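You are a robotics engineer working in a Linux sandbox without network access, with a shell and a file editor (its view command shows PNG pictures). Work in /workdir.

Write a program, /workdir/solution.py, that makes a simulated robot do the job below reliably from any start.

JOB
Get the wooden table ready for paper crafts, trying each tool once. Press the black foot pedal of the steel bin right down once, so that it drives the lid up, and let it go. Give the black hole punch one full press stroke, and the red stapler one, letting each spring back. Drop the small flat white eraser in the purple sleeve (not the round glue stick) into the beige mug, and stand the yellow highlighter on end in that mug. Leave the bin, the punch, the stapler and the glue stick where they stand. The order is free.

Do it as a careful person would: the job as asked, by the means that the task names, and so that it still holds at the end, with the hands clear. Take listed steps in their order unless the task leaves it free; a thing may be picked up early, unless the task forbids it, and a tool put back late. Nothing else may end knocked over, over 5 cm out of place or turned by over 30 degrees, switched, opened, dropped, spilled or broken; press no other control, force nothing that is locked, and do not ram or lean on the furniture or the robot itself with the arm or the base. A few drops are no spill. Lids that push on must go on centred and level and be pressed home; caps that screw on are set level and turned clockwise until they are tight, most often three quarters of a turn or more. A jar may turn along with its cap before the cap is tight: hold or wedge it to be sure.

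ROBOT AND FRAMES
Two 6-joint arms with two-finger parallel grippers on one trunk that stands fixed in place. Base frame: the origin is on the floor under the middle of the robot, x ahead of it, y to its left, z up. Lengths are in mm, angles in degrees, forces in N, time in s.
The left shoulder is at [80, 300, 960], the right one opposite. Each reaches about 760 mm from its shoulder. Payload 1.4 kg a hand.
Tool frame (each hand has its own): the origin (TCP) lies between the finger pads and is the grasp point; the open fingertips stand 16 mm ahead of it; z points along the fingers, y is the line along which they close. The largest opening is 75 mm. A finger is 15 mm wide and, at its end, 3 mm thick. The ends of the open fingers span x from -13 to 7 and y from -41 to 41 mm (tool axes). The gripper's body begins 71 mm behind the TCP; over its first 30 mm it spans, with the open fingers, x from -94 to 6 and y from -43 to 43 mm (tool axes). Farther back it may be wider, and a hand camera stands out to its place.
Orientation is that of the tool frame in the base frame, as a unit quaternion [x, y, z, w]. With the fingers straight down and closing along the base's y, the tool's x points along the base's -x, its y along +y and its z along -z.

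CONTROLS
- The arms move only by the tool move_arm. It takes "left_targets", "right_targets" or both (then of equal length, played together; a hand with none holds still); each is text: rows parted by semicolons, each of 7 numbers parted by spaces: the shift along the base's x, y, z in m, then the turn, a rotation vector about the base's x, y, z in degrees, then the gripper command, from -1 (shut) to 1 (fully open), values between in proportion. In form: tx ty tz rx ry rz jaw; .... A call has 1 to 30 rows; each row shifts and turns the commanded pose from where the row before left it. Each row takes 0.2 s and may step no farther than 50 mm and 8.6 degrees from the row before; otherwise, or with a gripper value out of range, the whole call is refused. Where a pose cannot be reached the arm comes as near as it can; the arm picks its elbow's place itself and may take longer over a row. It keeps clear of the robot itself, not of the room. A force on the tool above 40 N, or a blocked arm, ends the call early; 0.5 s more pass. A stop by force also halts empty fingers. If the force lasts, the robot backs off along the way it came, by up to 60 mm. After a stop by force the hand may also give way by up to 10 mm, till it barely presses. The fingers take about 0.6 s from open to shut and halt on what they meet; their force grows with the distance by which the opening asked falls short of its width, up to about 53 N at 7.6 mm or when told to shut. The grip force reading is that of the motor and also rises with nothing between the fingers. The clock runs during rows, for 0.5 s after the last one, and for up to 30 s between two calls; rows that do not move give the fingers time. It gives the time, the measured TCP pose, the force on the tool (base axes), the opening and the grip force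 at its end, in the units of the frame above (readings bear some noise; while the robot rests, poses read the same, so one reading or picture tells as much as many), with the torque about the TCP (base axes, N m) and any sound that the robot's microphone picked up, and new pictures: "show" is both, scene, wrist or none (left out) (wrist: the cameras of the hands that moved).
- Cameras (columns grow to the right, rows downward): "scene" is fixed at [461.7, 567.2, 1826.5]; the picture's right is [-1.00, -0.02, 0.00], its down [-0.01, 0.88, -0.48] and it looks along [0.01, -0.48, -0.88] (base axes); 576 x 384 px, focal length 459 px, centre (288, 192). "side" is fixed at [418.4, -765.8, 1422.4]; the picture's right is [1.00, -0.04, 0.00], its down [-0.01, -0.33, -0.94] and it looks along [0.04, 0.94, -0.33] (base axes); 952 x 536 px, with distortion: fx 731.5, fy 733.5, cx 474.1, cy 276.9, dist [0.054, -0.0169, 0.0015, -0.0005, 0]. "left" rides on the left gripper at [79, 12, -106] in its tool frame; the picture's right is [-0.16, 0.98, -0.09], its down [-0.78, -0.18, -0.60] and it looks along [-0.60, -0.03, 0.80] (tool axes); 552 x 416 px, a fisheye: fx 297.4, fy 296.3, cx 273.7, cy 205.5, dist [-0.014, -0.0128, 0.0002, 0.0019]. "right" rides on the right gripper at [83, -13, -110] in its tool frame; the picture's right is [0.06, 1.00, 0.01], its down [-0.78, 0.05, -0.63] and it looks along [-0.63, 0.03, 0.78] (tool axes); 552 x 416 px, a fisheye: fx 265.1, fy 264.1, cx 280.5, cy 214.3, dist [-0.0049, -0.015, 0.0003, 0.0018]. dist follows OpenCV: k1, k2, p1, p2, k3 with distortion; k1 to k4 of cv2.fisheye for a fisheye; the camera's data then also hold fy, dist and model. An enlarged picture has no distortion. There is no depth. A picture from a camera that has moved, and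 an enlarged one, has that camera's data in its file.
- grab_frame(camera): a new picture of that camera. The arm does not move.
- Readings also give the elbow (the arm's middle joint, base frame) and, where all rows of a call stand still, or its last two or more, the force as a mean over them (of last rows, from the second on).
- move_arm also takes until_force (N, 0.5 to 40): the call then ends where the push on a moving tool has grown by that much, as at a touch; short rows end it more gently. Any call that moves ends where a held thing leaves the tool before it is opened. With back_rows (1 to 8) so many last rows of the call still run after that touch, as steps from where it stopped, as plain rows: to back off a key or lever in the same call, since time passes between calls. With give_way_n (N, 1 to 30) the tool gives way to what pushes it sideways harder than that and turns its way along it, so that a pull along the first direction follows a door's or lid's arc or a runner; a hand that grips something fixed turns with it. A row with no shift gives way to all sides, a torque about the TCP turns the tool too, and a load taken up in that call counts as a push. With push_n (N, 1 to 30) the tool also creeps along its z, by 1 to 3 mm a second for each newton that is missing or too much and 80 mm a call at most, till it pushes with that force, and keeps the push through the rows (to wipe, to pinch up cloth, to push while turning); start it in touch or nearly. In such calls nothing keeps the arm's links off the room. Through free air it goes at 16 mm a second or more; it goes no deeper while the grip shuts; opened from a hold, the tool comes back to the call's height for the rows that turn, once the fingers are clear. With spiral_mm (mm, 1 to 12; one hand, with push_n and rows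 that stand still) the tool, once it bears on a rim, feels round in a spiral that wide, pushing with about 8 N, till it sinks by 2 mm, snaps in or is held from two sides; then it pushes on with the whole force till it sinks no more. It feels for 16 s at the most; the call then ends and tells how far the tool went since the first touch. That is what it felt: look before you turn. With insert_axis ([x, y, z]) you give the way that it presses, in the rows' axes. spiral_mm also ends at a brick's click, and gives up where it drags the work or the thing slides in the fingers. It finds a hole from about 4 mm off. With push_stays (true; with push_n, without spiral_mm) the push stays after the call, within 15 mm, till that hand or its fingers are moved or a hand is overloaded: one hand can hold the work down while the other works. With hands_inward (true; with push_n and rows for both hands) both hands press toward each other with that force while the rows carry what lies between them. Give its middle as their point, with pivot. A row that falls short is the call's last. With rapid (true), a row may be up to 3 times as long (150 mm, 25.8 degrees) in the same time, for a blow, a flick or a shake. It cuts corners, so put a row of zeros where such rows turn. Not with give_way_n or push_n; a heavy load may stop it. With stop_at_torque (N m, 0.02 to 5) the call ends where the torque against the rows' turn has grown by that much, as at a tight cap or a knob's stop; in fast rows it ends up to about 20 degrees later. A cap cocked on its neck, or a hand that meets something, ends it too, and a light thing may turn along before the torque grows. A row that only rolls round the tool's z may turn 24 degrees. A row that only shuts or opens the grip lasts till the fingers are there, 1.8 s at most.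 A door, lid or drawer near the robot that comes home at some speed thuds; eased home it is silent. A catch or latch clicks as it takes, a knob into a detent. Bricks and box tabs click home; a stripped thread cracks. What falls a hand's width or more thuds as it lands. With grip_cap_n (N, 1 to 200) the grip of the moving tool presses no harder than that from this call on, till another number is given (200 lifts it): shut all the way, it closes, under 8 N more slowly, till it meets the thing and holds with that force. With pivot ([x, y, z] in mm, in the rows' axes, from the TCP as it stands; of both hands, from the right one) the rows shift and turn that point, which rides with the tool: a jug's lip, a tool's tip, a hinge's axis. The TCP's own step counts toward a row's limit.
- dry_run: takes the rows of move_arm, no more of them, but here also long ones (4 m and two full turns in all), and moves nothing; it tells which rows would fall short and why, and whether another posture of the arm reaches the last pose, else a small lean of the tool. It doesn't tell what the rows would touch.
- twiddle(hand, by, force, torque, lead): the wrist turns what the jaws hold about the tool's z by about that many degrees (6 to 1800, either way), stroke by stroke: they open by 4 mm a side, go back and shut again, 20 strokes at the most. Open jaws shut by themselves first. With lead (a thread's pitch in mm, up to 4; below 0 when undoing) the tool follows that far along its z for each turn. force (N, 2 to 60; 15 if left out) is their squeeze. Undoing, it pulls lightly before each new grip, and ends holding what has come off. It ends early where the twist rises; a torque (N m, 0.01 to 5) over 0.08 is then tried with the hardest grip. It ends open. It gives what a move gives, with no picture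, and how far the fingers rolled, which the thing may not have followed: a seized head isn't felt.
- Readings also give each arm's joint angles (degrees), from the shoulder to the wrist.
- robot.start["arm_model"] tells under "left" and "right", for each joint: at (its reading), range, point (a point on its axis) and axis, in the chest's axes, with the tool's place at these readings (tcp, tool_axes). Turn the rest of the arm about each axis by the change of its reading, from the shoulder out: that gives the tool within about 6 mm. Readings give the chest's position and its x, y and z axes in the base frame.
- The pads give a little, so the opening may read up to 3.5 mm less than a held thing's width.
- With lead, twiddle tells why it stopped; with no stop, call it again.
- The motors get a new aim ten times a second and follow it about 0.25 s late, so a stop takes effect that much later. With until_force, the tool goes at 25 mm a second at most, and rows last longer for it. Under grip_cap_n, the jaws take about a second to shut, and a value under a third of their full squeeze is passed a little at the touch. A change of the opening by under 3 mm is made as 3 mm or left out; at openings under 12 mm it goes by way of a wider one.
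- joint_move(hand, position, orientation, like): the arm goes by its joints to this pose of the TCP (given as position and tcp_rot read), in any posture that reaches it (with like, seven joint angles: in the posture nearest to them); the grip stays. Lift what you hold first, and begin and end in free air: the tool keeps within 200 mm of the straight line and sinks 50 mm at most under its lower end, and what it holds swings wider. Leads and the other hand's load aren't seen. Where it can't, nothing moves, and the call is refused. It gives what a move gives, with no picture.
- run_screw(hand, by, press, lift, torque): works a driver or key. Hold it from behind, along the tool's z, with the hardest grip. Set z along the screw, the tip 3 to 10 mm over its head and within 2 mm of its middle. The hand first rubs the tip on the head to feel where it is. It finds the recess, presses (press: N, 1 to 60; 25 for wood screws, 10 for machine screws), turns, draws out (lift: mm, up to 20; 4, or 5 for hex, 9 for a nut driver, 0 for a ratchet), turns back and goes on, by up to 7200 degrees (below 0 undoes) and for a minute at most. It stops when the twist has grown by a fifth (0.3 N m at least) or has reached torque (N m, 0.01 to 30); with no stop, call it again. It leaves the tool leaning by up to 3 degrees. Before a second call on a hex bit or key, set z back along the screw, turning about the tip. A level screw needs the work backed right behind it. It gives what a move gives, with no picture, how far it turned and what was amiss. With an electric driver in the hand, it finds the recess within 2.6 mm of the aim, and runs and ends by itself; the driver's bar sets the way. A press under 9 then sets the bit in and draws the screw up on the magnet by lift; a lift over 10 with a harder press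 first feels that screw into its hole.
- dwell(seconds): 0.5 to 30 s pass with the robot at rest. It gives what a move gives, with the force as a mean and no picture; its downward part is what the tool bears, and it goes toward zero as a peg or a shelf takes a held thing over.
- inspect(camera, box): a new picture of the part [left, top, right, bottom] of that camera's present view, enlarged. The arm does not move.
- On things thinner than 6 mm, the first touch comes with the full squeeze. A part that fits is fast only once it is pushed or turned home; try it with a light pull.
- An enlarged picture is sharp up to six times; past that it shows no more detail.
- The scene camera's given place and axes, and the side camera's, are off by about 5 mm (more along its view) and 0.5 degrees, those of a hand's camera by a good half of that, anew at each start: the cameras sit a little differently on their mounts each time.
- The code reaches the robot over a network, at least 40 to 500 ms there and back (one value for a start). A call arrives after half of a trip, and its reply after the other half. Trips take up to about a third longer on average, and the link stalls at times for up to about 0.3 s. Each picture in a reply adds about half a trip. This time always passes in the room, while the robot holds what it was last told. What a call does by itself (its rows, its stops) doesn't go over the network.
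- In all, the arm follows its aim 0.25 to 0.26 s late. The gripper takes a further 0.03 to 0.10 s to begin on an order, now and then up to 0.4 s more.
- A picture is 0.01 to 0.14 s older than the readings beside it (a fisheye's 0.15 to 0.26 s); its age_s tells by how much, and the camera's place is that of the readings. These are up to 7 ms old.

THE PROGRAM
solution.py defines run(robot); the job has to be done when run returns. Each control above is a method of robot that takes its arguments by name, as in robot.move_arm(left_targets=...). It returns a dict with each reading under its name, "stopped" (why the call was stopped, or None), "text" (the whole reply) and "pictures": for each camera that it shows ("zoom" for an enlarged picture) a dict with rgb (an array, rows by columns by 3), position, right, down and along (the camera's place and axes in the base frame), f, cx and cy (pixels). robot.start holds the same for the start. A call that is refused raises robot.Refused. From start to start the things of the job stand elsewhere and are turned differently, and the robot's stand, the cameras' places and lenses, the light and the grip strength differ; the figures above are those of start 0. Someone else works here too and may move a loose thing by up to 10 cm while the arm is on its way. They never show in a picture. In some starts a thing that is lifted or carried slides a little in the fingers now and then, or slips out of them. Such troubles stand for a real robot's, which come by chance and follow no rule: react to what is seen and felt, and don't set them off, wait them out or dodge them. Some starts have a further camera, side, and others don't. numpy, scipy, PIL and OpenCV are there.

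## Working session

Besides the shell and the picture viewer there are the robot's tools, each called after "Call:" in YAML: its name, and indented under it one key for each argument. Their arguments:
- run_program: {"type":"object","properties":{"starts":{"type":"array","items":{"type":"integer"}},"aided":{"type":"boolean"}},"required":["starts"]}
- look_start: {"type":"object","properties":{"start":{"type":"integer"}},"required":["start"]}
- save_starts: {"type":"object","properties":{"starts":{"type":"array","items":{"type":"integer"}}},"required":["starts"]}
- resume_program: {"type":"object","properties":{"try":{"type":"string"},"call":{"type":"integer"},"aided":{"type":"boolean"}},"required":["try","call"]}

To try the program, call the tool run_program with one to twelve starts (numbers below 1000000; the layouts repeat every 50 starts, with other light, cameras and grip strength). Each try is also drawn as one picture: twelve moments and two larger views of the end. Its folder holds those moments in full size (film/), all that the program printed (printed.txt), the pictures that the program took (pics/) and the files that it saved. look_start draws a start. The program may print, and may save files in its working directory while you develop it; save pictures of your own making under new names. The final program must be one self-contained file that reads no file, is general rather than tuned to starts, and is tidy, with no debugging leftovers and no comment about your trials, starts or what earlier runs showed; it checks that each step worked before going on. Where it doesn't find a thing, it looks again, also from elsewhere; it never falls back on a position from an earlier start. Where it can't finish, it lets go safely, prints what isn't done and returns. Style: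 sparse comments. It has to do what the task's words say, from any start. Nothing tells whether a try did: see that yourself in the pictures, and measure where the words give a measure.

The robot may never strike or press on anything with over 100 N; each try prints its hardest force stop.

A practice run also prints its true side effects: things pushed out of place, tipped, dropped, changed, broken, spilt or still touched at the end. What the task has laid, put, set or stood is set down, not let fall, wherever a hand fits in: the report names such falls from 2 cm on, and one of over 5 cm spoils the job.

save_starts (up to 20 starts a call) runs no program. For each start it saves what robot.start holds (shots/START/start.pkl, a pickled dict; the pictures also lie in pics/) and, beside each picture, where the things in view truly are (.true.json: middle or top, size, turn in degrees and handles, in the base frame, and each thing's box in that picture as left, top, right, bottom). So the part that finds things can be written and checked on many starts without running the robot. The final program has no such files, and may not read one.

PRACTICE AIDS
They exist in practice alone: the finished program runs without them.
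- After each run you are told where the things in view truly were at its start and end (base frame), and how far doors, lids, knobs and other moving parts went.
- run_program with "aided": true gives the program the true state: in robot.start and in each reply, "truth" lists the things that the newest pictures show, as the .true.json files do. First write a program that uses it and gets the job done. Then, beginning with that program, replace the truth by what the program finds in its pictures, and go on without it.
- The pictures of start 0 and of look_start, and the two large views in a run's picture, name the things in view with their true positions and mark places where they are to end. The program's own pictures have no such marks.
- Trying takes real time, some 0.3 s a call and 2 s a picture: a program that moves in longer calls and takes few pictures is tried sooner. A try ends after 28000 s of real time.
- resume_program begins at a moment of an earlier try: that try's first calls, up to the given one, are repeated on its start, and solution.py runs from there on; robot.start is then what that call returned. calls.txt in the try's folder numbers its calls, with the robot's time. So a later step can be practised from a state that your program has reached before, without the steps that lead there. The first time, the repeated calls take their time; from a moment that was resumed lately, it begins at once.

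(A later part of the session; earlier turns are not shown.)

```bash
cd /workdir && for s in 420 436 430 431; do echo "=== $s"; cat runs/042_start$s/printed.txt; ls runs/042_start$s runs/042_start$s/pics | head -120 | tr '\n' ' '; echo; done
```

```text
=== 420
the eraser is not to be seen
Not done: putting the eraser into the mug
runs/042_start420: calls.txt film film.png pics printed.txt solution.py  runs/042_start420/pics: 000_left.json 000_left.png 000_right.json 000_right.png 000_scene.json 000_scene.png 000_side.json 000_side.png 006_scene.json 006_scene.png 007_side.json 007_side.png 010_right.json 010_right.png 014_right.json 014_right.png 019_left.json 019_left.png 022_left.json 022_left.png 026_left.json 026_left.png 031_right.json 031_right.png 032_scene.json 032_scene.png 037_right.json 037_right.png 061_left.json 061_left.png 062_scene.json 062_scene.png 065_left.json 065_left.png 082_left.json 082_left.png 083_scene.json 083_scene.png 087_left.json 087_left.png 106_left.json 106_left.png 107_scene.json 107_scene.png 111_left.json 111_left.png 117_left.json 117_left.png 118_scene.json 118_scene.png 119_side.json 119_side.png 122_left.json 122_left.png 123_scene.json 123_scene.png 124_side.json 124_side.png 129_left.json 129_left.png 131_zoom.json 131_zoom.png 132_zoom.json 132_zoom.png 135_left.json 135_left.png 138_left.json 138_left.png 139_scene.json 139_scene.png 140_side.json 140_side.png 143_left.json 143_left.png 144_zoom.json 144_zoom.png 145_zoom.json 145_zoom.png 149_left.json 149_left.png 152_left.json 152_left.png 157_right.json 157_right.png 158_zoom.json 158_zoom.png 163_left.json 163_left.png 168_right.json 168_right.png 173_left.json 173_left.png 176_left.json 176_left.png 177_scene.json 177_scene.png 178_side.json 178_side.png 181_left.json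 181_left.png 182_scene.json 182_scene.png 187_left.json 187_left.png 193_left.json 193_left.png 194_scene.json 194_scene.png 195_zoom.json 195_zoom.png 196_zoom.json 
=== 436
the left arm stopped in row 1 (left hand): the held thing left the tool; the commanded pose is now the measured one
the eraser is not to be seen
Not done: putting the eraser into the mug
runs/042_start436: calls.txt film film.png pics printed.txt solution.py  runs/042_start436/pics: 000_left.json 000_left.png 000_right.json 000_right.png 000_scene.json 000_scene.png 000_side.json 000_side.png 006_scene.json 006_scene.png 007_side.json 007_side.png 010_right.json 010_right.png 015_right.json 015_right.png 018_right.json 018_right.png 024_left.json 024_left.png 027_left.json 027_left.png 032_right.json 032_right.png 033_scene.json 033_scene.png 036_right.json 036_right.png 059_left.json 059_left.png 060_scene.json 060_scene.png 064_left.json 064_left.png 065_scene.json 065_scene.png 066_side.json 066_side.png 084_right.json 084_right.png 085_scene.json 085_scene.png 088_right.json 088_right.png 108_left.json 108_left.png 109_scene.json 109_scene.png 113_left.json 113_left.png 128_left.json 128_left.png 129_scene.json 129_scene.png 130_side.json 130_side.png 134_left.json 134_left.png 135_scene.json 135_scene.png 139_left.json 139_left.png 147_left.json 147_left.png 148_scene.json 148_scene.png 151_left.json 151_left.png 152_scene.json 152_scene.png 153_side.json 153_side.png 158_left.json 158_left.png 159_zoom.json 159_zoom.png 160_zoom.json 160_zoom.png 164_left.json 164_left.png 167_left.json 167_left.png 168_scene.json 168_scene.png 169_side.json 169_side.png 172_left.json 172_left.png 173_zoom.json 173_zoom.png 174_zoom.json 174_zoom.png 179_right.json 179_right.png 184_left.json 184_left.png 188_right.json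 188_right.png 190_zoom.json 190_zoom.png 193_right.json 193_right.png 196_right.json 196_right.png 201_left.json 201_left.png 205_left.json 205_left.png 206_scene.json 206_scene.png 210_left.json 
=== 430
the stapler went down by only 8 mm
Done.
runs/042_start430: calls.txt film film.png pics printed.txt solution.py  runs/042_start430/pics: 000_left.json 000_left.png 000_right.json 000_right.png 000_scene.json 000_scene.png 000_side.json 000_side.png 006_scene.json 006_scene.png 007_side.json 007_side.png 011_left.json 011_left.png 015_left.json 015_left.png 018_left.json 018_left.png 022_left.json 022_left.png 027_right.json 027_right.png 028_scene.json 028_scene.png 031_right.json 031_right.png 052_left.json 052_left.png 053_scene.json 053_scene.png 056_left.json 056_left.png 075_right.json 075_right.png 076_scene.json 076_scene.png 082_right.json 082_right.png 096_right.json 096_right.png 097_scene.json 097_scene.png 103_right.json 103_right.png 123_left.json 123_left.png 124_scene.json 124_scene.png 128_left.json 128_left.png 139_left.json 139_left.png 140_scene.json 140_scene.png 143_left.json 143_left.png 144_scene.json 144_scene.png 149_left.json 149_left.png 154_left.json 154_left.png 155_scene.json 155_scene.png 156_side.json 156_side.png 160_left.json 160_left.png 161_scene.json 161_scene.png 166_left.json 166_left.png 178_left.json 178_left.png 179_scene.json 179_scene.png 180_side.json 180_side.png 184_left.json 184_left.png 185_scene.json 185_scene.png 190_left.json 190_left.png 196_left.json 196_left.png 197_scene.json 197_scene.png 198_zoom.json 198_zoom.png 199_zoom.json 199_zoom.png 202_left.json 202_left.png 203_scene.json 203_scene.png 204_side.json 204_side.png 209_left.json 209_left.png 
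=== 431
the left arm stopped in row 6 (left hand): the held thing left the tool; the commanded pose is now the measured one
Done.
runs/042_start431: calls.txt film film.png pics printed.txt solution.py  runs/042_start431/pics: 000_left.json 000_left.png 000_right.json 000_right.png 000_scene.json 000_scene.png 000_side.json 000_side.png 006_scene.json 006_scene.png 007_side.json 007_side.png 011_right.json 011_right.png 014_right.json 014_right.png 018_right.json 018_right.png 023_left.json 023_left.png 026_left.json 026_left.png 031_right.json 031_right.png 032_scene.json 032_scene.png 035_right.json 035_right.png 055_right.json 055_right.png 056_scene.json 056_scene.png 060_right.json 060_right.png 077_right.json 077_right.png 078_scene.json 078_scene.png 081_right.json 081_right.png 101_left.json 101_left.png 102_scene.json 102_scene.png 106_left.json 106_left.png 118_left.json 118_left.png 119_zoom.json 119_zoom.png 120_zoom.json 120_zoom.png 124_left.json 124_left.png 127_left.json 127_left.png 128_scene.json 128_scene.png 129_side.json 129_side.png 133_left.json 133_left.png 134_scene.json 134_scene.png 138_left.json 138_left.png 158_left.json 158_left.png 159_scene.json 159_scene.png 160_side.json 160_side.png 164_left.json 164_left.png 165_scene.json 165_scene.png 170_left.json 170_left.png 178_left.json 178_left.png 179_scene.json 179_scene.png 180_side.json 180_side.png 183_left.json 183_left.png 184_scene.json 184_scene.png 187_left.json 187_left.png 188_scene.json 188_scene.png 189_side.json 189_side.png 194_left.json 194_left.png 199_left.json 199_left.png 200_scene.json 200_scene.png 204_left.json 204_left.png 212_left.json 212_left.png 213_scene.json 213_scene.png 214_zoom.json 214_zoom.png 215_zoom.json 215_zoom.png 219_left.json 
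```

```bash
cd /workdir && cat src/10_head.py src/20_shapes.py src/30_arm.py
```

```text
"""Press the pedal, the punch and the stapler, and put the eraser and the highlighter into the mug.

Outlines of simple solid models are matched to all pictures in one least-squares fit, which gives the
things' places, the table's height and the errors of the cameras and joints together. Units: mm, rad, N.
"""
import itertools
from collections import namedtuple

import cv2
import numpy as np
from scipy.linalg import block_diag
from scipy.spatial import ConvexHull
from scipy.spatial.transform import Rotation

UP = np.array([0., 0., 1.])
DEG = np.pi / 180


class Trouble(Exception):
    """A step did not work."""


def turn(axis, angle):
    angle = np.asarray(angle, float)
    i, j = (axis + 1) % 3, (axis + 2) % 3
    R = np.zeros(angle.shape + (3, 3))
    R[..., axis, axis] = 1
    R[..., i, i] = R[..., j, j] = np.cos(angle)
    R[..., j, i] = np.sin(angle)
    R[..., i, j] = -np.sin(angle)
    return R


def angle_between(A, B):
    return np.arccos(np.clip(((A * B).sum((-1, -2)) - 1) / 2, -1, 1))


def length(v):
    return np.sqrt(np.square(v).sum(-1))


def unit(v):
    return v / (length(v)[..., None] + 1e-12)


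def grid(*axes):
    return np.stack(np.meshgrid(*axes, indexing='ij'), -1).reshape(-1, len(axes)).astype(float)


def disc_grid(radius, step):
    axis = step * np.arange(-int(radius / step), int(radius / step) + 1)
    points = grid(axis, axis)
    return points[length(points) <= radius]


class Block(namedtuple('Block', 'x y yaw a b corner top wall bottom', defaults=[0, 0])):
    """An upright prism with rounded corners, or a tube if it has a wall."""

    def footprint(self):
        return self._replace(top=1e4, wall=0, bottom=0)

    def gap(self, points):
        dx, dy = points[..., 0] - self.x, points[..., 1] - self.y
        u = np.abs(dx * np.cos(self.yaw) + dy * np.sin(self.yaw)) - self.a + self.corner
        v = np.abs(dy * np.cos(self.yaw) - dx * np.sin(self.yaw)) - self.b + self.corner
        side = corner_distance(u, v) - self.corner
        if self.wall:
            side = np.maximum(side, -side - self.wall)
        return corner_distance(side, np.maximum(points[..., 2] - self.top, self.bottom - points[..., 2]))


def corner_distance(u, v):
    return np.sqrt(np.maximum(u, 0) ** 2 + np.maximum(v, 0) ** 2) + np.minimum(np.maximum(u, v), 0)


# Shapes: the origin lies on the table; x points to the handle, the pedal or the free end.

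def slab(x0, x1, half, z0, z1, corner=0.):
    arc = np.linspace(0, np.pi / 2, min(10, int(corner / 3) + 1))
    rim = np.c_[(x1 - x0) / 2 - corner * (1 - np.cos(arc)), half - corner * (1 - np.sin(arc))]
    return np.array([((x0 + x1) / 2 + i * x, j * y, z) for x, y in rim for i, j, z in grid((-1, 1), (-1, 1), (z0, z1))])


def drum(radius, z0, z1):
    return slab(-radius, radius, radius, z0, z1, radius)


def rod(x0, x1, radius, height):
    return drum(radius, x0, x1)[:, ::-1] + height * UP


def mirrored(*corners):
    return np.r_[corners, np.multiply(corners, [1, -1, 1])]


class Part:
    """A convex piece of one colour."""

    def __init__(self, colour, corners, wall=0):
        self.colour, self.corners, self.wall = colour, corners, wall
        self.planes = np.unique(ConvexHull(corners).equations.round(4), axis=0)
        self.middle, self.half = (corners.min(0) + corners.max(0)) / 2, np.ptp(corners, axis=0) / 2
        self.rounding = (self.half[:2].sum() - np.abs(corners - self.middle)[:, :2].sum(1).max()) / (2 - 2 ** .5)


class Shape:
    """The first part is the one that must be seen; the spots are patches of colour to search for."""

    def __init__(self, name, spots, *parts, size_error=.01, faintest=.6):
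        self.name, self.spots, self.parts, self.size_error, self.faintest = name, spots, parts, size_error, faintest
        self.radius = max(length(part.corners[:, :2]).max() for part in parts)


Spot = namedtuple('Spot', 'colour x z width ring slim', defaults=[0, False])
Size = namedtuple('Size', 'length width height')

ERASER, HIGHLIGHTER, MUG, STAPLER, PUNCH, BIN = 'eraser', 'highlighter', 'mug', 'stapler', 'hole punch', 'bin'
GLUE, NAPKINS = 'glue stick', 'napkin holder'
MUG_RIM, MUG_FLOOR = 100, 5
SIZES = {ERASER: Size(62, 22, 12), HIGHLIGHTER: Size(122, 17, 17)}
SHAPES = [
    Shape(STAPLER, [Spot('red', 0, 46, 50)],
          Part('red', mirrored((67, 9, 44.5), (67, 9, 55.5), (60, 17, 47), (58, 16, 55), (50, 8, 60.5), (10, 18, 52),
                               (10, 10, 59), (-30, 10, 52.5), (-66, 17, 28), (-68, 17, 37), (-71, 8, 41),
                               (-71, 10, 25))),
          Part('dark', slab(-74.5, 73.5, 18, 1, 7, 10)), Part('dark', slab(-68, -40, 11.5, 9, 25)), size_error=.04),
    Shape(HIGHLIGHTER, [Spot('yellow', 4, 9, 42, slim=True)],
          Part('yellow', rod(-52, 60, 8.5, 8.5)), Part('pale', rod(-61, -52, 7.9, 8.5))),
    Shape(ERASER, [Spot('purple', -11, 7, 20)],
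          Part('purple', slab(-28, 7, 11, 0, 11.8)), Part('cream', slab(7, 30.5, 10.6, 0, 11.3)),
          Part(None, slab(-32, -28, 12.5, -1.5, 13))),
    Shape(ERASER, [Spot('purple', -11, 7, 20)],
          Part('purple', slab(-28, 7, 5.9, 0, 22)), Part('cream', slab(7, 30.5, 5.6, .4, 21.6)),
          Part(None, slab(-32, -28, 7.4, -1.5, 23))),
    Shape(MUG, [Spot('pale', 0, MUG_RIM, 40)],
          Part('pale', drum(49.5, MUG_RIM, MUG_RIM + 1), wall=5), Part('cream', drum(50, 3, MUG_RIM), wall=5),
          Part('cream', slab(75.5, 86, 4.5, 30, 78)), Part('cream', slab(50, 77, 4.5, 78, 85)),
          Part('cream', slab(50, 77, 4.5, 24, 30))),
    Shape(BIN, [Spot('dark', 0, 12, 9, 124), Spot('dark', 152, 42, 28)],
          Part('dark', slab(126, 174, 46, 35, 44, 12)), Part('dark', drum(124.5, 0, 24)),
          Part(None, drum(122, 24, 375)), Part(None, slab(110, 146, 35, 345, 370)), faintest=.44),
    Shape(PUNCH, [Spot('dark', 0, 32, 55)],
          Part('dark', mirrored((44, 48, 62.5), (43, 48.5, 69), (21.5, 51, 62.5), (-5, 50.5, 53), (-32, 48.5, 36.5),
                                (-30.5, 49, 35))),
          Part('dark', slab(-49, 48.5, 53, 1, 15, 8)), Part('dark', slab(-40.5, -10, 47.5, 15, 35)), size_error=.04),
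    Shape(GLUE, [Spot('purple', 0, 78, 20)],
          Part('purple', drum(12, 61, 97)), Part('cream', drum(12.5, 0, 58)), size_error=.05),
    Shape(GLUE, [Spot('purple', 30, 12, 20)],
          Part('purple', rod(12, 48, 12, 12.5)), Part('cream', rod(-49, 10, 12.5, 12.5)), size_error=.05),
    Shape(NAPKINS, [Spot('pale', 0, 90, 70)], Part('pale', slab(-80, 80, 27, 0, 178, 9)), size_error=.05),
]
OPEN_FINGER = np.array([(7.2, 37.5, 14.2), (7.2, 38.7, 14.2), (-6.1, 37.5, 14.2),
                        (7.2, 37.5, -30), (7.2, 50.3, -30), (-37.6, 37.5, -30)])
OPEN_FINGERS = Shape('fingers', [Spot('dark', 0, 0, 0)],
                     Part('dark', OPEN_FINGER), Part('dark', OPEN_FINGER * [1, -1, 1]))


def shape_of(name):
    return next(shape for shape in SHAPES if shape.name == name)


# Arms. The joints are azimuth, shoulder, elbow, and the wrist's pitch, yaw and roll.

UPPER_ARM, FOREARM, WRIST = 264., np.array([245., 0., 60.]), 74.
WRIST_IN_TOOL = np.array([-44., 0., -166.3])
TOOL_AXES = turn(1, np.pi / 2)
TIP = np.array([0., 0., 16.])
WIDEST, FINGER_WIDTH = 75, 13
STIFFNESS = np.array([80., 80., 80., 10., 10., 10.]) * 1000
LOWEST = np.array([-140, -60, 22, -88, -88, -118]) * DEG
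HIGHEST = np.array([140, 118, 175, 88, 88, 118]) * DEG
PARKED = np.array([0, -35, 120, 55, 0, 0]) * DEG
TRUNK = [Block(0, 0, 0, 130, 410, 0, 910), Block(-60, 0, 0, 60, 60, 60, 2000)]

# The hand as balls (x, y, z, radius) in the tool frame; a finger's y counts from its pad.
FINGER = np.array([(-1, 2, 11, 5), (0, 3, 1, 7), (-11, 3, 0, 7), (-2, 5, -12, 9), (-20, 4, -12, 9), (-3, 8, -25, 11),
                   (-18, 7, -25, 10), (-33, 6, -26, 10), (-5, 13, -39, 14), (-26, 12, -39, 13), (-45, 9, -40, 12),
                   (-7, 18, -55, 17), (-32, 17, -55, 16), (-57, 14, -55, 15), (-80, 12, -68, 14)], float)
PALM = np.r_[grid((-10, -44, -78), (-28, 0, 28), [-76], [17]), grid([-44], [0], (-95, -130, -165), [33])]
NOTHING = np.zeros((0, 4))


class Arm:
    """Poses and joint angles are true ones: what is read, plus the offsets that the pictures reveal."""

    def __init__(self, robot, side):
        self.robot, self.side = robot, side
        self.root = self.nominal_root = np.array([60., 300. if side == 'left' else -300., 960.])
        self.offsets = np.zeros(6)
        self.load = NOTHING
        self.read(robot.start)
        self.command, self.jaws = self.reading, self.opening
        p, R = self.pose(self.reading)
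        self.camera = (robot.start['pictures'][side]['position'] - p) @ R
        self.bracket = np.array([(*self.camera + [7, 0, -9] + t * ([-20, 0, -125] - self.camera), radius)
                                 for t, radius in ((0, 17), (.25, 10), (.5, 10), (.75, 10))])

    @property
    def q(self):
        return self.reading + self.offsets

    @property
    def aim(self):
        return self.command + self.offsets

    def links(self, q):
        A = turn(2, q[..., 0])
        shoulder = self.root + 20 * A[..., 0]
        elbow = shoulder + UPPER_ARM * (A @ turn(1, q[..., 1]))[..., 2]
        B = A @ turn(1, q[..., 1] + q[..., 2] - np.pi / 2)
        knuckle = elbow + B @ FOREARM
        C = B @ turn(1, q[..., 3])
        wrist = knuckle + WRIST * C[..., 0]
        R = C @ turn(2, q[..., 4]) @ turn(0, q[..., 5]) @ TOOL_AXES
        return wrist - R @ WRIST_IN_TOOL, R, [wrist + 65 * C[..., 2], *np.linspace(knuckle, elbow, 5)]

    def pose(self, q):
        return self.links(q)[:2]

    def joints(self, p, R, least_bend=0):
        wrist = p + R @ WRIST_IN_TOOL - self.root
        azimuth = np.arctan2(wrist[..., 1], wrist[..., 0])
        M = turn(2, -azimuth) @ R @ TOOL_AXES.T
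        pitch = np.arctan2(-M[..., 2, 0], M[..., 0, 0])
        yaw = np.arcsin(np.clip(M[..., 1, 0], -1, 1))
        roll = np.arctan2(-M[..., 1, 2], M[..., 1, 1])
        r = length(wrist[..., :2]) - 20 - WRIST * np.cos(pitch)
        z = wrist[..., 2] + WRIST * np.sin(pitch)
        fore = length(FOREARM)
        stretch = (r * r + z * z - UPPER_ARM ** 2 - fore ** 2) / (2 * UPPER_ARM * fore)
        bend = np.arccos(np.clip(stretch, -1, np.cos(least_bend)))
        shoulder = np.arctan2(r, z) - np.arctan2(fore * np.sin(bend), UPPER_ARM + fore * np.cos(bend))
        elbow = bend + np.arctan2(FOREARM[2], FOREARM[0])
        return np.stack([azimuth, shoulder, elbow, pitch - shoulder - elbow + np.pi / 2, yaw, roll], -1)

    def nearest_joints(self, p, R):
        return np.clip(self.joints(p, R, 9 * DEG), LOWEST + self.offsets, HIGHEST + self.offsets)

    def strained(self, q, force):
        """The aim at which the joints' springs press the fingertips with this force."""
        here, beside = (p + R @ TIP for p, R in (self.pose(q[..., None, :] + d * np.eye(6)) for d in (0, 1e-4)))
        return q + (beside - here) / 1e-4 @ force / STIFFNESS

    def slack(self, q):
        return np.minimum(q - self.offsets - LOWEST, HIGHEST + self.offsets - q).min(-1) / DEG

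    def orientations(self, point):
        azimuth = np.arctan2(point[1] - self.root[1], point[0] - self.root[0])
        pitch, yaw, roll = grid(range(0, 101, 5), range(-60, 61, 10), range(-120, 121, 15)).T * DEG
        return turn(2, azimuth) @ turn(1, pitch) @ turn(2, yaw) @ turn(0, roll) @ TOOL_AXES

    def balls(self, q, opening, load=NOTHING):
        finger = FINGER + [0, opening / 2, 0, 0]
        hand = np.r_[finger, finger * [1, -1, 1, 1], PALM, self.bracket, load]
        p, R, forearm = self.links(q)
        centres = np.concatenate([p[..., None, :] + hand[:, :3] @ R.swapaxes(-1, -2), np.stack(forearm, -2)], -2)
        return centres, np.r_[hand[:, 3], [48] * len(forearm)]

    def room(self, q, blocks, opening, load=NOTHING, touched=()):
        """The least gap to the blocks; toward the fingertips, less of a gap to the touched ones is enough."""
        centres, radii = self.balls(q, opening, load)
        grace = np.maximum(20 - length(centres - centres[..., :1, :]) / 6, 0)
        grace[..., len(FINGER):2 * len(FINGER)] = grace[..., :len(FINGER)]
        gaps = np.full(centres.shape[:-1], np.inf)
        for block, extra in [(block, 0) for block in blocks] + [(block, grace) for block in touched]:
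            gaps = np.minimum(gaps, block.gap(centres) + extra)
        return (gaps - radii).min(-1)

    def awkwardness(self, ways, blocks, opening, load=NOTHING, touched=()):
        """A cost for each way (stations by ways by joints), infinite where it is out of reach or too tight."""
        slack = self.slack(ways).min(0)
        cost = 2 * np.maximum(10 - slack, 0) + 3 * np.abs(ways[-1, :, 4:]).sum(1)
        cost[slack < 2] = np.inf
        able = np.isfinite(cost)
        if able.any():
            room = self.room(ways[:, able], blocks, opening, load, touched).min(0)
            cost[able] += np.where(room > -4, np.maximum(20 - room, 0) ** 2 / 4 + 40 * np.maximum(2 - room, 0), np.inf)
        return cost

    def read(self, reply):
        R = Rotation.from_quat(reply[self.side + '_tcp_rot']).as_matrix()
        self.reading = self.joints(reply[self.side + '_position'] + (self.root - self.nominal_root), R)
        self.opening, self.posture = reply[self.side + '_opening'], reply[self.side + '_joint angles']

    def rest(self, seconds):
        self.read(self.robot.dwell(seconds=seconds))

    def drive(self, stations, step, **options):
        """Moves the aim through these joint angles, by at most so many mm a row; tells why if it halts."""
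        commands = [self.command]
        for station in stations:
            way = np.linspace(commands[-1], station - self.offsets, 600)
            p, R = self.pose(way)
            effort = np.maximum(length(np.diff(p, axis=0)) / step, angle_between(R[1:], R[:-1]) / (step * .19 * DEG))
            effort = np.r_[0, np.cumsum(effort + 1e-9)]
            commands += list(way[np.searchsorted(effort, np.linspace(0, effort[-1], int(effort[-1]) + 2)[1:])])
        p, R = self.pose(np.array(commands))
        turns = Rotation.from_matrix(R[1:] @ R[:-1].swapaxes(1, 2)).as_rotvec() / DEG
        rows = [' '.join(f'{v:.6f}' for v in (*shift / 1000, *twist, min(2 * self.jaws / WIDEST - 1, 1)))
                for shift, twist in zip(np.diff(p, axis=0), turns)]
        for first in range(0, len(rows), 30):
            reply = self.robot.move_arm(**{self.side + '_targets': '; '.join(rows[first:first + 30])}, **options)
            self.read(reply)
            if reply['stopped'] or 'out of reach' in reply['text']:
                self.command = self.reading
                return reply['stopped'] or 'fell short of its aim'
            self.command = commands[min(first + 30, len(rows))]
        return None

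    def follow(self, *stations, step=40, **options):
        halt = self.drive(stations, step, **options)
        if halt:
            self.get_clear()
            raise Trouble(f'the {self.side} arm {halt}')

    def get_clear(self):
        """Rises after a halt. Rows are relative, so only a move to an absolute pose makes the aim known again."""
        way = self.line(50 * UP, 15)
        self.drive(way, 15)
        p, R = self.pose(way[-1] - self.offsets)
        reply = self.robot.joint_move(hand=self.side, position=(p - self.root + self.nominal_root).tolist(),
                                      orientation=Rotation.from_matrix(R).as_quat().tolist(), like=self.posture)
        self.read(reply)
        self.command = self.reading if reply['stopped'] else way[-1] - self.offsets

    def line(self, by, step):
        p, R = self.pose(self.aim)
        return self.nearest_joints(np.linspace(p, p + by, int(length(by) / (.9 * step)) + 2)[1:], R)

    def shift(self, by, step=15):
        self.follow(*self.line(by, step), step=step)

    def slide_to(self, goal, step=15):
        """Goes straight to the goal, making up for the present lag behind the aim."""
        self.shift(goal - self.pose(self.q)[0], step)

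    def sink_to(self, goal, most=10):
        """Goes to a goal below, and aims up to so much deeper while the tool stays above it."""
        self.slide_to(goal, 10)
        for _ in range(3):
            miss = goal - self.pose(self.q)[0]
            miss = np.clip(miss, [-4, -4, -most], [4, 4, 0])
            if length(miss) < 1.5:
                break
            most += miss[2]
            self.shift(miss, 6)

    def grip(self, opening, **options):
        self.jaws = opening
        self.follow(self.aim, self.aim, **options)

    def travel(self, goal, blocks):
        """Goes through free air, by way of two more postures if the direct way is too tight."""
        ends, opening, random = np.array([self.aim, goal]), max(self.jaws, self.opening), np.random.default_rng(0)
        places, rooms = self.pose(ends)[0], self.room(ends, blocks, opening, self.load)

        def free(a, b, margin):
            way = np.linspace(a, b, 36)
            needed = (rooms - 2 + length(self.pose(way)[0][..., None, :] - places) / 8).min(-1)
            return (self.room(way, blocks, opening, self.load) >= np.minimum(needed, margin)).all(0)

        def exits(end, margin):
            drawn_in, onward = (PARKED - end) * [0, 1, 1, 1, .5, 0], ends.mean(0) - end
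            steps = random.uniform(size=(200, 2)) @ [drawn_in, onward] + random.normal(0, .25, (200, 6))
            q = end + np.linspace(0, 1, 200)[:, None] ** .7 * steps
            return q[(self.slack(q) >= min(2, self.slack(end))) & free(end, q, margin)]

        if free(*ends, 25):
            return self.follow(goal)
        for margin in (25, 12, 5):
            routes = np.array(list(itertools.product(ends[:1], exits(ends[0], margin), exits(goal, margin), [goal])))
            spans = length(np.diff(routes, axis=1)) + length(np.diff(self.pose(routes)[0], axis=1)) / 150
            thinned = (np.linspace(0, 1, 1200) ** 2 * (len(routes) - 1)).astype(int)
            for batch in np.split(routes[np.argsort(spans.sum(1))[thinned]], 20):
                usable = batch[free(batch[:, 1], batch[:, 2], margin)]
                if len(usable):
                    return self.follow(*usable[0, 1:])
        raise Trouble(f'the {self.side} arm has no free way')
```

```bash
cd /workdir && cat src/40_view.py src/50_scene.py
```

```text
# Pictures.

COLOURS = ['red', 'purple', 'yellow', 'dark', 'cream', 'pale', 'dusky']
CIRCLE = turn(2, np.arange(0, 360, 20) * DEG)[:, 0]
Outline = namedtuple('Outline', 'points normals colours parts')


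def colour_maps(rgb):
    """How much of each colour a pixel has, scaled so that a thing stands out from the wood by 1 or more."""
    r, g, b = np.moveaxis(cv2.GaussianBlur(rgb.astype(np.float32), (0, 0), .7), 2, 0)
    light = np.maximum(np.maximum(r, g), b) + 40
    return np.vstack([np.clip(((r - g - .7 * abs(g - b)) / light - .12) / .16, 0, 3),
                      np.clip((np.minimum(b - g, 2.5 * (r - g)) / light - .02) / .16, 0, 3),
                      np.clip((g - b - abs(r - g)) / (light + 100) / .09, 0, 3),
                      -np.log(np.maximum(r + abs(r - b), 25) + 30) / .27,
                      (np.log(g + 30) + 20 * (g - .6 * r - .4 * b) / (g + 50)) / .55,
                      (2 * b - r) / (light + 20) / .12,
                      (np.log(.6 * b + .4 * r + 15) - 1.2 * np.log(g + 15)) / .24])


def sample(image, pixels):
    return cv2.remap(image, pixels.astype(np.float32), None, cv2.INTER_LINEAR, borderValue=np.nan)


def axes_across(ray):
    first = unit(np.cross(ray, [.001, .002, 1]))
    return np.array([first, np.cross(unit(ray), first)])


def pierces(part, eye, points, beyond, grown):
    """Whether the rays from the eye to the points, lengthened by the factor beyond, meet the part."""
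    rate = (points - eye) @ part.planes[:, :3].T + 1e-9
    crossing = (grown - part.planes[:, :3] @ eye - part.planes[:, 3]) / rate
    return np.where(rate < 0, crossing, 0).max(1) < np.where(rate > 0, crossing, beyond).min(1)


class View:
    """A picture with its camera. Pictures from one place share a station."""

    def __init__(self, picture, station):
        self.station = station
        self.maps = colour_maps(picture['rgb'])
        self.height, self.width = picture['rgb'].shape[:2]
        self.focal = np.array([picture['f'], picture.get('fy', picture['f'])])
        self.centre = np.array([picture['cx'], picture['cy']]) - .5
        self.fisheye, self.dist = picture.get('model') == 'fisheye', picture.get('dist', np.zeros(5))
        self.eye = np.array(picture['position'], float)
        self.axes = Rotation.from_matrix(np.c_[picture['right'], picture['down'], picture['along']]).as_matrix()
        self.blind = np.full((self.height, self.width), np.nan, np.float32)
        self.blind[2:-2, 2:-2] = 0
        if self.fisheye:
            rows, columns = np.indices(self.blind.shape)
            self.blind[np.hypot(columns - self.centre[0], rows - self.centre[1]) > .99 * self.focal[0]] = np.nan

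    def project(self, points):
        x, y, z = np.moveaxis((points - self.eye) @ self.axes, -1, 0)
        if self.fisheye:
            r = np.hypot(x, y) + 1e-9
            angle = np.arctan2(r, z)
            gain = angle / r * np.polyval([*self.dist[::-1], 1], np.minimum(angle, 1.3) ** 2)
            return np.stack([x * gain, y * gain], -1) * self.focal + self.centre
        k1, k2, p1, p2, k3 = self.dist
        x, y = x / np.maximum(z, 20), y / np.maximum(z, 20)
        r = np.minimum(x * x + y * y, 1.5)
        gain = np.polyval([k3, k2, k1, 1], r) + 2 * (p1 * y + p2 * x)
        return np.stack([x * gain + p2 * r, y * gain + p1 * r], -1) * self.focal + self.centre

    def grain(self, point):
        """A pixel's width at this point."""
        return length(point - self.eye) / self.focal[0]

    def blot(self, mask, loop):
        cv2.fillPoly(mask, [np.clip(self.project(loop), -1e4, 1e4).round().astype(np.int32)], np.nan)

    def hide_balls(self, centres, radii):
        for centre, radius in zip(centres, radii):
            ray = centre - self.eye
            if ray @ self.axes[:, 2] > radius + 25:
                self.blot(self.blind, centre + (radius + 4 + length(ray) / 70) * CIRCLE[:, :2] @ axes_across(ray))

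    def rim(self, corners, spacing):
        """Points along the outline of a convex body as seen from here, and their outward normals."""
        middle, rays = corners.mean(0), corners - self.eye
        ahead = middle - self.eye
        flat = rays @ axes_across(ahead).T / np.maximum(rays @ ahead / (ahead @ ahead), .05)[:, None]
        loop = cv2.convexHull(flat.astype(np.float32), returnPoints=False).ravel()
        loop = np.r_[loop, loop[0]]
        way = np.r_[0, np.cumsum(length(np.diff(flat[loop], axis=0)))]
        share, side = np.modf(np.interp(np.arange(spacing / 2, way[-1], spacing), way, np.arange(len(way))))
        start, end = corners[loop[side.astype(int)]], corners[loop[side.astype(int) + 1]]
        points = start + share[:, None] * (end - start)
        normals = unit(np.cross(end - start, points - self.eye))
        return points, normals * np.sign(((points - middle) * normals).sum(1))[:, None]

    def outline(self, shape, origin, axes, spacing=4):
        """The rims of a shape's parts, less what other parts hide or continue in the same colour."""
        inverse = np.linalg.inv(axes).T
        eye, pieces = (self.eye - origin) @ inverse, []
        for number, part in enumerate(shape.parts):
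            if not part.colour:
                continue
            points, normals = self.rim(origin + part.corners @ axes.T, spacing)
            shown = np.ones(len(points), bool)
            for other in shape.parts:
                if other is not part and other.colour == part.colour:
                    shown &= ~pierces(other, eye, (points + 1.5 * normals - origin) @ inverse, 9, 0)
                elif other is not part:
                    shown &= ~pierces(other, eye, (points - origin) @ inverse, 1, -1)
            count = shown.sum()
            pieces.append((points[shown], normals[shown], np.full(count, COLOURS.index(part.colour)),
                           np.full(count, number)))
        return Outline(*map(np.concatenate, zip(*pieces)))

    def colour(self, colours, pixels, blind):
        return sample(self.maps, pixels + np.multiply.outer(colours, [0, self.height])) + sample(blind, pixels)

    def contrast(self, outline, blind, width, shifts=np.zeros((1, 2))):
        """For each shift in pixels and each point of the outline: 1 at a clear edge, 0 at none, NaN if unseen."""
        if not len(outline.points):
            return np.zeros((len(shifts), 0))
        width = max(width, 1.6 * self.grain(outline.points[0]))
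        pixels = (self.project(outline.points + d * outline.normals) for d in (-width, width))
        inner, outer = (self.colour(outline.colours, side + shifts[:, None], blind) for side in pixels)
        return np.clip(inner - outer, -.3, 1)

    def slide(self, outline, blind, reach, width):
        """The evidence for the outline where it fits best within reach, and the shift in pixels to there."""
        if not len(outline.points):
            return 0., np.zeros(2)
        grain = self.grain(outline.points[0])
        shifts = disc_grid(reach, max(width, 1.2 * grain))
        evidence = np.nansum(self.contrast(outline, blind, width, shifts / grain) - .35, 1)
        best = np.argmax(evidence - .15 * np.abs(evidence) * (length(shifts) / reach) ** 2)
        return evidence[best], shifts[best] / grain

    def edges(self, outline, blind, shift, reach):
        """How far outside each point the picture's edge lies, and how strong it is."""
        grain = self.grain(outline.points[0])
        step = max(grain, 1) / 4
        across = np.arange(-int(2 * reach / step) - 5, int(2 * reach / step) + 6) * step
        pixels = self.project(outline.points + across[:, None, None] * outline.normals) + shift
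        profile = self.colour(outline.colours, pixels, blind)
        fall = np.nan_to_num(profile[:-10] - profile[10:]) * np.exp(-(across[5:-5, None] / reach) ** 2 / 4)
        peak = np.maximum(fall - .7 * fall.max(0), 0) + 1e-9
        return across[5:-5] @ peak / peak.sum(0), np.clip(fall.max(0), 0, 1) * np.isfinite(profile[len(across) // 2])

    def displaced(self, points, shift):
        """The points, moved across their rays so that they show so many pixels farther."""
        across = axes_across(points.mean(0) - self.eye)
        slopes = self.project(points[:, None] + across) - self.project(points)[:, None]
        return points + (shift @ np.linalg.inv(slopes)) @ across


# What is known of the table and the things on it.

WORK_AREA = np.stack(np.meshgrid(np.arange(-150., 1150, 4), np.arange(-1100., 1100, 4), indexing='ij'), -1)
JOINT_ERROR = np.array([.4, .5, .5, 2.2, 2, 2]) * DEG
IN_SHADE = {ERASER: COLOURS.index('dusky'), HIGHLIGHTER: COLOURS.index('yellow')}
Sighting = namedtuple('Sighting', 'view thing points planes weights noise')


def mount_error(shift, degrees):
    return np.diag([shift, shift, 2.2 * shift] + [degrees * DEG] * 3)


def arm_error(arm):
    """The errors of the joints and the root, which nearly cancel at the TCP in the resting posture."""
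    p = arm.pose(arm.reading + np.eye(7, 6) * JOINT_ERROR)[0]
    return np.block([[np.diag(JOINT_ERROR), np.zeros((6, 3))], [(p[6] - p[:6]).T, 2.5 * np.eye(3)]])


def twisted(p, R, twist):
    return p + R @ twist[:3], R @ cv2.Rodrigues(twist[3:])[0]


def grade(contrast):
    """What share of an outline shows, and how well that share matches."""
    shown = np.isfinite(contrast).sum()
    return shown / max(len(contrast), 20), np.nansum(contrast) / max(shown, 1)


class Thing:
    """A shape with its place: x, y, yaw and scale."""

    def __init__(self, shape, place):
        self.shape, self.place, self.columns = shape, np.array(place, float), None

    def frame(self, table):
        return np.r_[self.place[:2], table], turn(2, self.place[2]) * self.place[3]

    def point(self, table, x=0., z=0.):
        origin, axes = self.frame(table)
        return origin + axes @ [x, 0, z]

    def corners(self, table):
        origin, axes = self.frame(table)
        return [origin + part.corners @ axes.T for part in self.shape.parts]

    def blocks(self, table):
        yaw, scale = self.place[2:]
        return [Block(*self.point(table, part.middle[0])[:2], yaw, *scale * part.half[:2], scale * part.rounding,
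                      table + scale * part.corners[:, 2].max(), part.wall, table + scale * part.corners[:, 2].min())
                for part in self.shape.parts]


class Fingers(Thing):
    """The open fingers, in the tool frame."""

    def __init__(self):
        super().__init__(OPEN_FINGERS, [0, 0, 0, 1])

    def frame(self, table):
        return np.zeros(3), np.eye(3)


class Scene:
    def __init__(self, arms):
        self.arms = arms
        self.state, self.prior, self.firmness, self.covariance = np.zeros(0), np.zeros(0), *np.zeros((2, 0, 0))
        self.table_column = self.unknown(np.diag([30]), 900)
        self.arm_columns = {arm: self.unknown(arm_error(arm)) for arm in arms}
        self.mount_columns = {arm.side: self.unknown(mount_error(1.7, .25)) for arm in arms}
        self.mount_columns.update({camera: self.unknown(mount_error(3.5, .4)) for camera in ('scene', 'side')})
        self.things, self.views, self.sightings, self.on_table = {}, [], [], []

    @property
    def table(self):
        return self.state[0]

    def unknown(self, errors, guess=0.):
        guess, covariance = guess + np.zeros(len(errors)), errors @ errors.T
        self.state, self.prior = np.r_[self.state, guess], np.r_[self.prior, guess]
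        self.firmness = block_diag(self.firmness, np.linalg.inv(covariance))
        self.covariance = block_diag(self.covariance, covariance)
        return np.arange(len(self.state) - len(errors), len(self.state))

    def table_block(self):
        return Block(0, 0, 0, 5000, 5000, 0, self.table)

    def blocks(self, but=None):
        return [block for name, thing in self.things.items() if name != but for block in thing.blocks(self.table)]

    def forget_views(self):
        for view in self.views:
            view.maps = view.blind = None
        self.views = []

    def add_view(self, camera, picture):
        arm = next((arm for arm in self.arms if arm.side == camera), None)
        view = View(picture, (camera, *np.round(picture['position'] / 40)))
        view.arm, view.columns, view.mount = arm, self.mount_columns[camera], (view.eye, view.axes)
        if arm:
            p, R = arm.pose(arm.reading)
            view.reading, view.mount = arm.reading, ((view.eye + arm.root - arm.nominal_root - p) @ R, R.T @ view.axes)
            view.columns = np.r_[view.columns, self.unknown(mount_error(1, .15)), self.arm_columns[arm]]
            if arm.opening > WIDEST - 1:
                self.calibrate(camera, picture, view.mount)
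        self.place_camera(view)
        for arm in self.arms:
            view.hide_balls(*arm.balls(arm.q, arm.opening))
        self.views.append(view)
        return view

    def calibrate(self, camera, picture, mount):
        """Learns how a hand's camera sits on its mount from where the open fingers show."""
        view = View(picture, None)
        view.arm, view.columns, view.mount = None, self.mount_columns[camera], mount
        self.place_camera(view)
        self.fit([view], [Fingers()])
        view.maps = view.blind = None

    def place_camera(self, view):
        """Sets the camera's pose from the state, and its shift and turn for a change in each unknown."""
        values = self.state[view.columns]
        if view.arm:
            p, R = view.arm.pose(view.reading + values[12:18] + 1e-5 * np.eye(7, 6))
            eye, axes = twisted(*view.mount, values[:6] + values[6:12])
            eyes, view.axes = p + R @ eye + values[18:] + view.arm.nominal_root - view.arm.root, R[-1] @ axes
            view.eye = eyes[-1]
            by_mount = block_diag(view.axes, view.axes)
            by_joints = np.c_[eyes[:6] - view.eye, Rotation.from_matrix(R[:6] @ R[-1].T).as_rotvec()].T / 1e-5
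            view.slopes = np.c_[by_mount, by_mount, by_joints, np.eye(6, 3)]
        else:
            view.eye, view.axes = twisted(*view.mount, values)
            view.slopes = block_diag(view.axes, view.axes)

    def set_state(self, state):
        self.state = state
        for arm, columns in self.arm_columns.items():
            arm.offsets, arm.root = state[columns[:6]], arm.nominal_root + state[columns[6:]]
        for view in {*self.views, *(sighting.view for sighting in self.sightings)}:
            self.place_camera(view)
        for thing in {sighting.thing for sighting in self.sightings if sighting.thing.columns is not None}:
            thing.place = state[thing.columns]

    def misfit(self, view, thing, points, normals):
        """The points' distances from planes through the eye, their slopes, and the unknowns these belong to."""
        rays, arms = points - view.eye, points - thing.point(self.table)
        by_table = normals @ (thing.point(1) - thing.point(0))
        slopes = np.c_[by_table, np.c_[-normals, np.cross(normals, rays)] @ view.slopes]
        columns = np.r_[self.table_column, view.columns]
        if thing.columns is not None:
            slopes = np.c_[slopes, normals[:, :2], np.cross(arms, normals)[:, 2], (arms * normals).sum(1)]
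            columns = np.r_[columns, thing.columns]
        return (rays * normals).sum(1), slopes, columns

    def solve(self, patience):
        for outlier in patience:
            matrix, pull = self.firmness.copy(), self.firmness @ (self.prior - self.state)
            for view, thing, points, planes, weights, noise in self.sightings:
                origin, axes = thing.frame(self.table)
                misfit, slopes, columns = self.misfit(view, thing, origin + points @ axes.T, planes @ view.axes.T)
                weighted = slopes.T * weights / (noise ** 2 + (misfit / outlier) ** 2)
                matrix[np.ix_(columns, columns)] += weighted @ slopes
                pull[columns] -= weighted @ misfit
            self.covariance = np.linalg.inv(matrix)
            self.set_state(self.state + self.covariance @ pull)

    def doubt(self, view, thing):
        """How far from where it is expected the thing may show in this view."""
        point = thing.point(self.table)
        _, slopes, columns = self.misfit(view, thing, np.array([point, point]), axes_across(point - view.eye))
        return min(45, 3 + 2.5 * np.sqrt(np.trace(slopes @ self.covariance[np.ix_(columns, columns)] @ slopes.T)))

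    def mask(self, view, things):
        blind = view.blind.copy()
        for thing in things:
            for corners in thing.corners(self.table):
                points, normals = view.rim(corners, 6)
                view.blot(blind, points + 3 * normals)
        return blind

    def blind_to(self, view, thing):
        """The view's mask, with the things that stand before this one."""
        distance = length(thing.place[:2] - view.eye[:2])
        return self.mask(view, [other for name, other in self.things.items()
                                if name != thing.shape.name and length(other.place[:2] - view.eye[:2]) < distance])

    def in_view(self, view, thing):
        point = thing.point(self.table, z=thing.shape.spots[0].z)
        if thing.shape.name == MUG and unit(view.eye - point)[2] < .2:
            return False
        margin, pixel = thing.shape.radius / view.grain(point), view.project(point)
        return (pixel > -margin).all() and (pixel < [view.width + margin, view.height + margin]).all()

    def sight(self, view, thing, search):
        """Measures the thing's edges in this view, after a search nearby if asked."""
        self.sightings = [s for s in self.sightings if s.view is not view or s.thing is not thing]
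        if not self.in_view(view, thing):
            return
        origin, axes = thing.frame(self.table)
        outline, blind, grain = view.outline(thing.shape, origin, axes), self.blind_to(view, thing), view.grain(origin)
        shift = view.slide(outline, blind, self.doubt(view, thing), 3)[1] if search else np.zeros(2)
        share, match = grade(view.contrast(outline, blind, 3, shift[None])[0])
        if share > .25 and match > .45:
            outward, strength = view.edges(outline, blind, shift, (2.5 if search else 1.2) + grain / 2)
            rays = unit(view.displaced(outline.points + outward[:, None] * outline.normals, shift) - view.eye)
            planes = unit(outline.normals - rays * (rays * outline.normals).sum(1)[:, None]) @ view.axes
            weights = strength ** 2 * min(.25, 12 / (strength ** 2).sum())
            points = (outline.points - origin) @ np.linalg.inv(axes).T
            self.sightings.append(Sighting(view, thing, points, planes, weights, .6 + .4 * grain))

    def fit(self, views, things):
        for search, patience in ((True, (30, 6, 2)), (True, (6, 2)), (False, (2, 1.5))):
            for view, thing in itertools.product(views, things):
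                self.sight(view, thing, search)
            self.solve(patience)

    def verdict(self, view, thing, reach=0):
        """Whether the view shows the thing in its place, or within reach of it: yes 1, no -1, can't tell 0."""
        if not self.in_view(view, thing):
            return 0
        outline, blind = view.outline(thing.shape, *thing.frame(self.table)), self.blind_to(view, thing)
        shift = view.slide(outline, blind, reach, 2)[1] if reach else np.zeros(2)
        contrast = view.contrast(outline, blind, 3, shift[None])[0]
        share, match = grade(contrast[outline.parts == 0])
        overall = grade(contrast)[1]
        there = share > .35 and match > thing.shape.faintest and overall > max(.5, 1.1 - match)
        return int(there) - int(share > .6 and max(match, overall) < .4)

    def votes(self, name, reach=0):
        return sum(self.verdict(view, self.things[name], reach) for view in self.views)

    def mouth(self, view):
        """The view's mask for what shows through the mug's mouth."""
        outside = np.zeros_like(view.blind)
        view.blot(outside, self.things[MUG].point(self.table, z=MUG_RIM) + 43 * CIRCLE)
        return np.where(np.isnan(outside), view.blind, np.float32(np.nan))

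    def shows_in_mug(self, view, name):
        colour = np.split(view.maps, len(COLOURS))[IN_SHADE[name]][np.isfinite(self.mouth(view))]
        grain = view.grain(self.things[MUG].point(self.table, z=MUG_RIM / 2))
        return len(colour) > 0 and (colour > np.median(colour) + .95).sum() * grain ** 2 > 60

    def on_mug_floor(self, view, name):
        """Where the thing lies or stands in the mug, as a block about the mug's middle."""
        floor, blind, fits = self.things[MUG].point(self.table, z=MUG_FLOOR), self.mouth(view), []
        half, faces = np.array(SIZES[name]) / 2, [*turn(1, [0, -90 * DEG, 90 * DEG]), turn(0, 90 * DEG)]
        for yaw, face in itertools.product(np.arange(0, 360, 10) * DEG, faces):
            axes, (a, b, rise) = turn(2, yaw) @ face, abs(face) @ half
            outline = view.outline(shape_of(name), floor + rise * UP - half[2] * axes[:, 2], axes)
            outline.colours[outline.parts == 0] = IN_SHADE[name]
            evidence, shift = view.slide(outline, blind, 44 - a / 1.5, 2)
            ray = view.displaced(floor + rise * UP[None], shift)[0] - view.eye
            middle = view.eye + ray * (floor[2] + rise - view.eye[2]) / ray[2] - floor
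            overhang = length(abs(middle @ turn(2, yaw))[:2] + [a, b]) - 46
            fits.append((evidence - 2 * max(overhang, 0), Block(*middle[:2], yaw, a, b, 0, MUG_RIM, 0, -MUG_RIM)))
        return max(fits)[1]

    def in_hand(self, arm, hold):
        """The hold that fits the views best, if the thing has swung or clearly slid between the fingers."""
        (p, R), size = arm.pose(arm.q), SIZES[hold.name]

        def outline(view, swing, slide, flip):
            changed = hold.changed(swing * DEG, slide)
            axes = R @ turn(1, -changed.angle) @ turn(2, flip * DEG)
            return view.outline(shape_of(hold.name), p + R @ changed.middle - size.height / 2 * axes[:, 2], axes)

        def fits(*change):
            return [view.slide(outline(view, *change), view.blind, 3 if view.arm else 6, 2) for view in self.views]

        def match(shifts, *change):
            return sum(np.nansum(view.contrast(outline(view, *change), view.blind, 2, shift[None]) - .35)
                       for view, shift in zip(self.views, shifts))

        swing, slide, flip, slides = 0, 0, 0, grid(range(-96, 49, 3), (0, 180))
        for swings in (np.arange(-39, 40, 3), np.arange(-3, 3.1, 1.5)):
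            swing = max(swing + swings, key=lambda s: sum(fit[0] for fit in fits(s, slide, flip)) - abs(s) / 10)
            shifts = [shift for _, shift in fits(swing, slide, flip)]
            slide, flip = max(slides, key=lambda s: match(shifts, swing, *s) - abs(s[0]) ** .5 / 2)
        return hold.changed(swing * DEG, slide if abs(slide) > 12 else 0)

    def places(self, shape, spot, count):
        """Where on the table the views agree best that this spot of colour lies."""
        points = np.dstack([WORK_AREA, np.full(WORK_AREA.shape[:2], self.table + spot.z)])
        span = np.arange(-int(spot.ring / 4 + spot.width), int(spot.ring / 4 + spot.width) + 1) * 4.
        off = (np.hypot(*np.meshgrid(span, span)) - spot.ring) / spot.width
        kernels = [kernel / kernel.sum() for kernel in (np.exp(-off ** 2), np.exp(-off ** 2 / 4))]
        votes = np.zeros(points.shape[:2], np.float32)
        for view in self.views:
            blind = self.mask(view, [thing for name, thing in self.things.items() if name != shape.name])
            colour = view.colour(COLOURS.index(spot.colour), view.project(points), blind)
            layers = np.dstack([np.nan_to_num(colour), np.isfinite(colour)]).astype(np.float32)
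            if spot.slim:
                broad = cv2.morphologyEx(np.nan_to_num(colour, nan=9), cv2.MORPH_OPEN, np.ones((11, 11)))
                layers[..., 0] = np.maximum(layers[..., 0] - broad, 0)
            inner, outer = (cv2.filter2D(layers, -1, kernel) for kernel in kernels)
            excess = np.maximum(inner[..., 0] - inner[..., 1] * outer[..., 0] / np.maximum(outer[..., 1], .01), 0)
            votes += excess / (excess + .5)
        votes[np.min([length(WORK_AREA - arm.root[:2]) for arm in self.arms], 0) > 1000] = 0
        for block in TRUNK + self.blocks(but=shape.name):
            votes[block.footprint().gap(points) < 10 + spot.ring] = 0
        peaks = np.flatnonzero((votes == cv2.dilate(votes, np.ones((15, 15)))) & (votes > .01))
        return list(WORK_AREA.reshape(-1, 2)[peaks[np.argsort(-votes.flat[peaks])[:count]]])

    def guess(self, shape, spot, place):
        """The evidence for the shape with its spot near this place, and the thing turned as fits best."""
        unturned = Thing(shape, [*place, 0, 1])
        views = [(view, self.blind_to(view, unturned), 8 + spot.width / 4 + self.doubt(view, unturned))
                 for view in self.views if self.in_view(view, unturned)]

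        def evidence(yaw, width):
            thing = Thing(shape, [*place - spot.x * turn(2, yaw)[:2, 0], yaw, 1])
            outlines = (view.outline(shape, *thing.frame(self.table), 7) for view, _, _ in views)
            return sum(max(view.slide(outline, blind, reach, width)[0], 0)
                       for outline, (view, blind, reach) in zip(outlines, views)), thing

        step = min(14 / shape.radius, 20 * DEG)
        coarse = sorted(np.arange(0, 2 * np.pi, step), key=lambda yaw: -evidence(yaw, 5)[0])[:4]
        return max((evidence(yaw + change * step, 3) for yaw in coarse for change in (-1 / 3, 0, 1 / 3)),
                   key=lambda pair: pair[0])

    def adopt(self, thing):
        """Fits a guessed thing to the views, and keeps it if it stands free and shows from two stations."""
        thing.columns = self.unknown(np.diag([12, 12, .15, thing.shape.size_error]), thing.place)
        before = self.state, self.covariance, self.sightings
        self.fit(self.views, [thing])
        verdicts = [self.verdict(view, thing) for view in self.views]
        stations = {view.station for view, verdict in zip(self.views, verdicts) if verdict > 0}
        free = all(block.footprint().gap(thing.point(self.table)) > 5 for block in self.blocks(but=thing.shape.name))
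        if free and len(stations) > 1 and sum(verdicts) > 0:
            self.things[thing.shape.name] = thing
            self.on_table += thing.corners(self.table)
            return True
        state, self.covariance, self.sightings = before
        self.set_state(state)
        return False

    def leads(self, name, count):
        """Shapes, spots and places to try for a thing, the likeliest first."""
        shapes = {spot: shape for shape in SHAPES if shape.name == name for spot in shape.spots}
        ranked = [(rank, shape, spot, place) for spot, shape in shapes.items()
                  for rank, place in enumerate(self.places(shape, spot, count))]
        return [lead[1:] for lead in sorted(ranked, key=lambda lead: lead[0])]

    def find(self, name):
        for shape, spot, place in self.leads(name, 3):
            rivals = [other for other in SHAPES
                      if other is not shape and other.spots[0].colour == spot.colour == 'purple']
            guesses = [self.guess(shape, spot, place)] + [self.guess(other, other.spots[0], place) for other in rivals]
            thing = max(guesses, key=lambda pair: pair[0])[1]
            if thing.shape.name == name and self.adopt(thing):
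                return True
        return False
```

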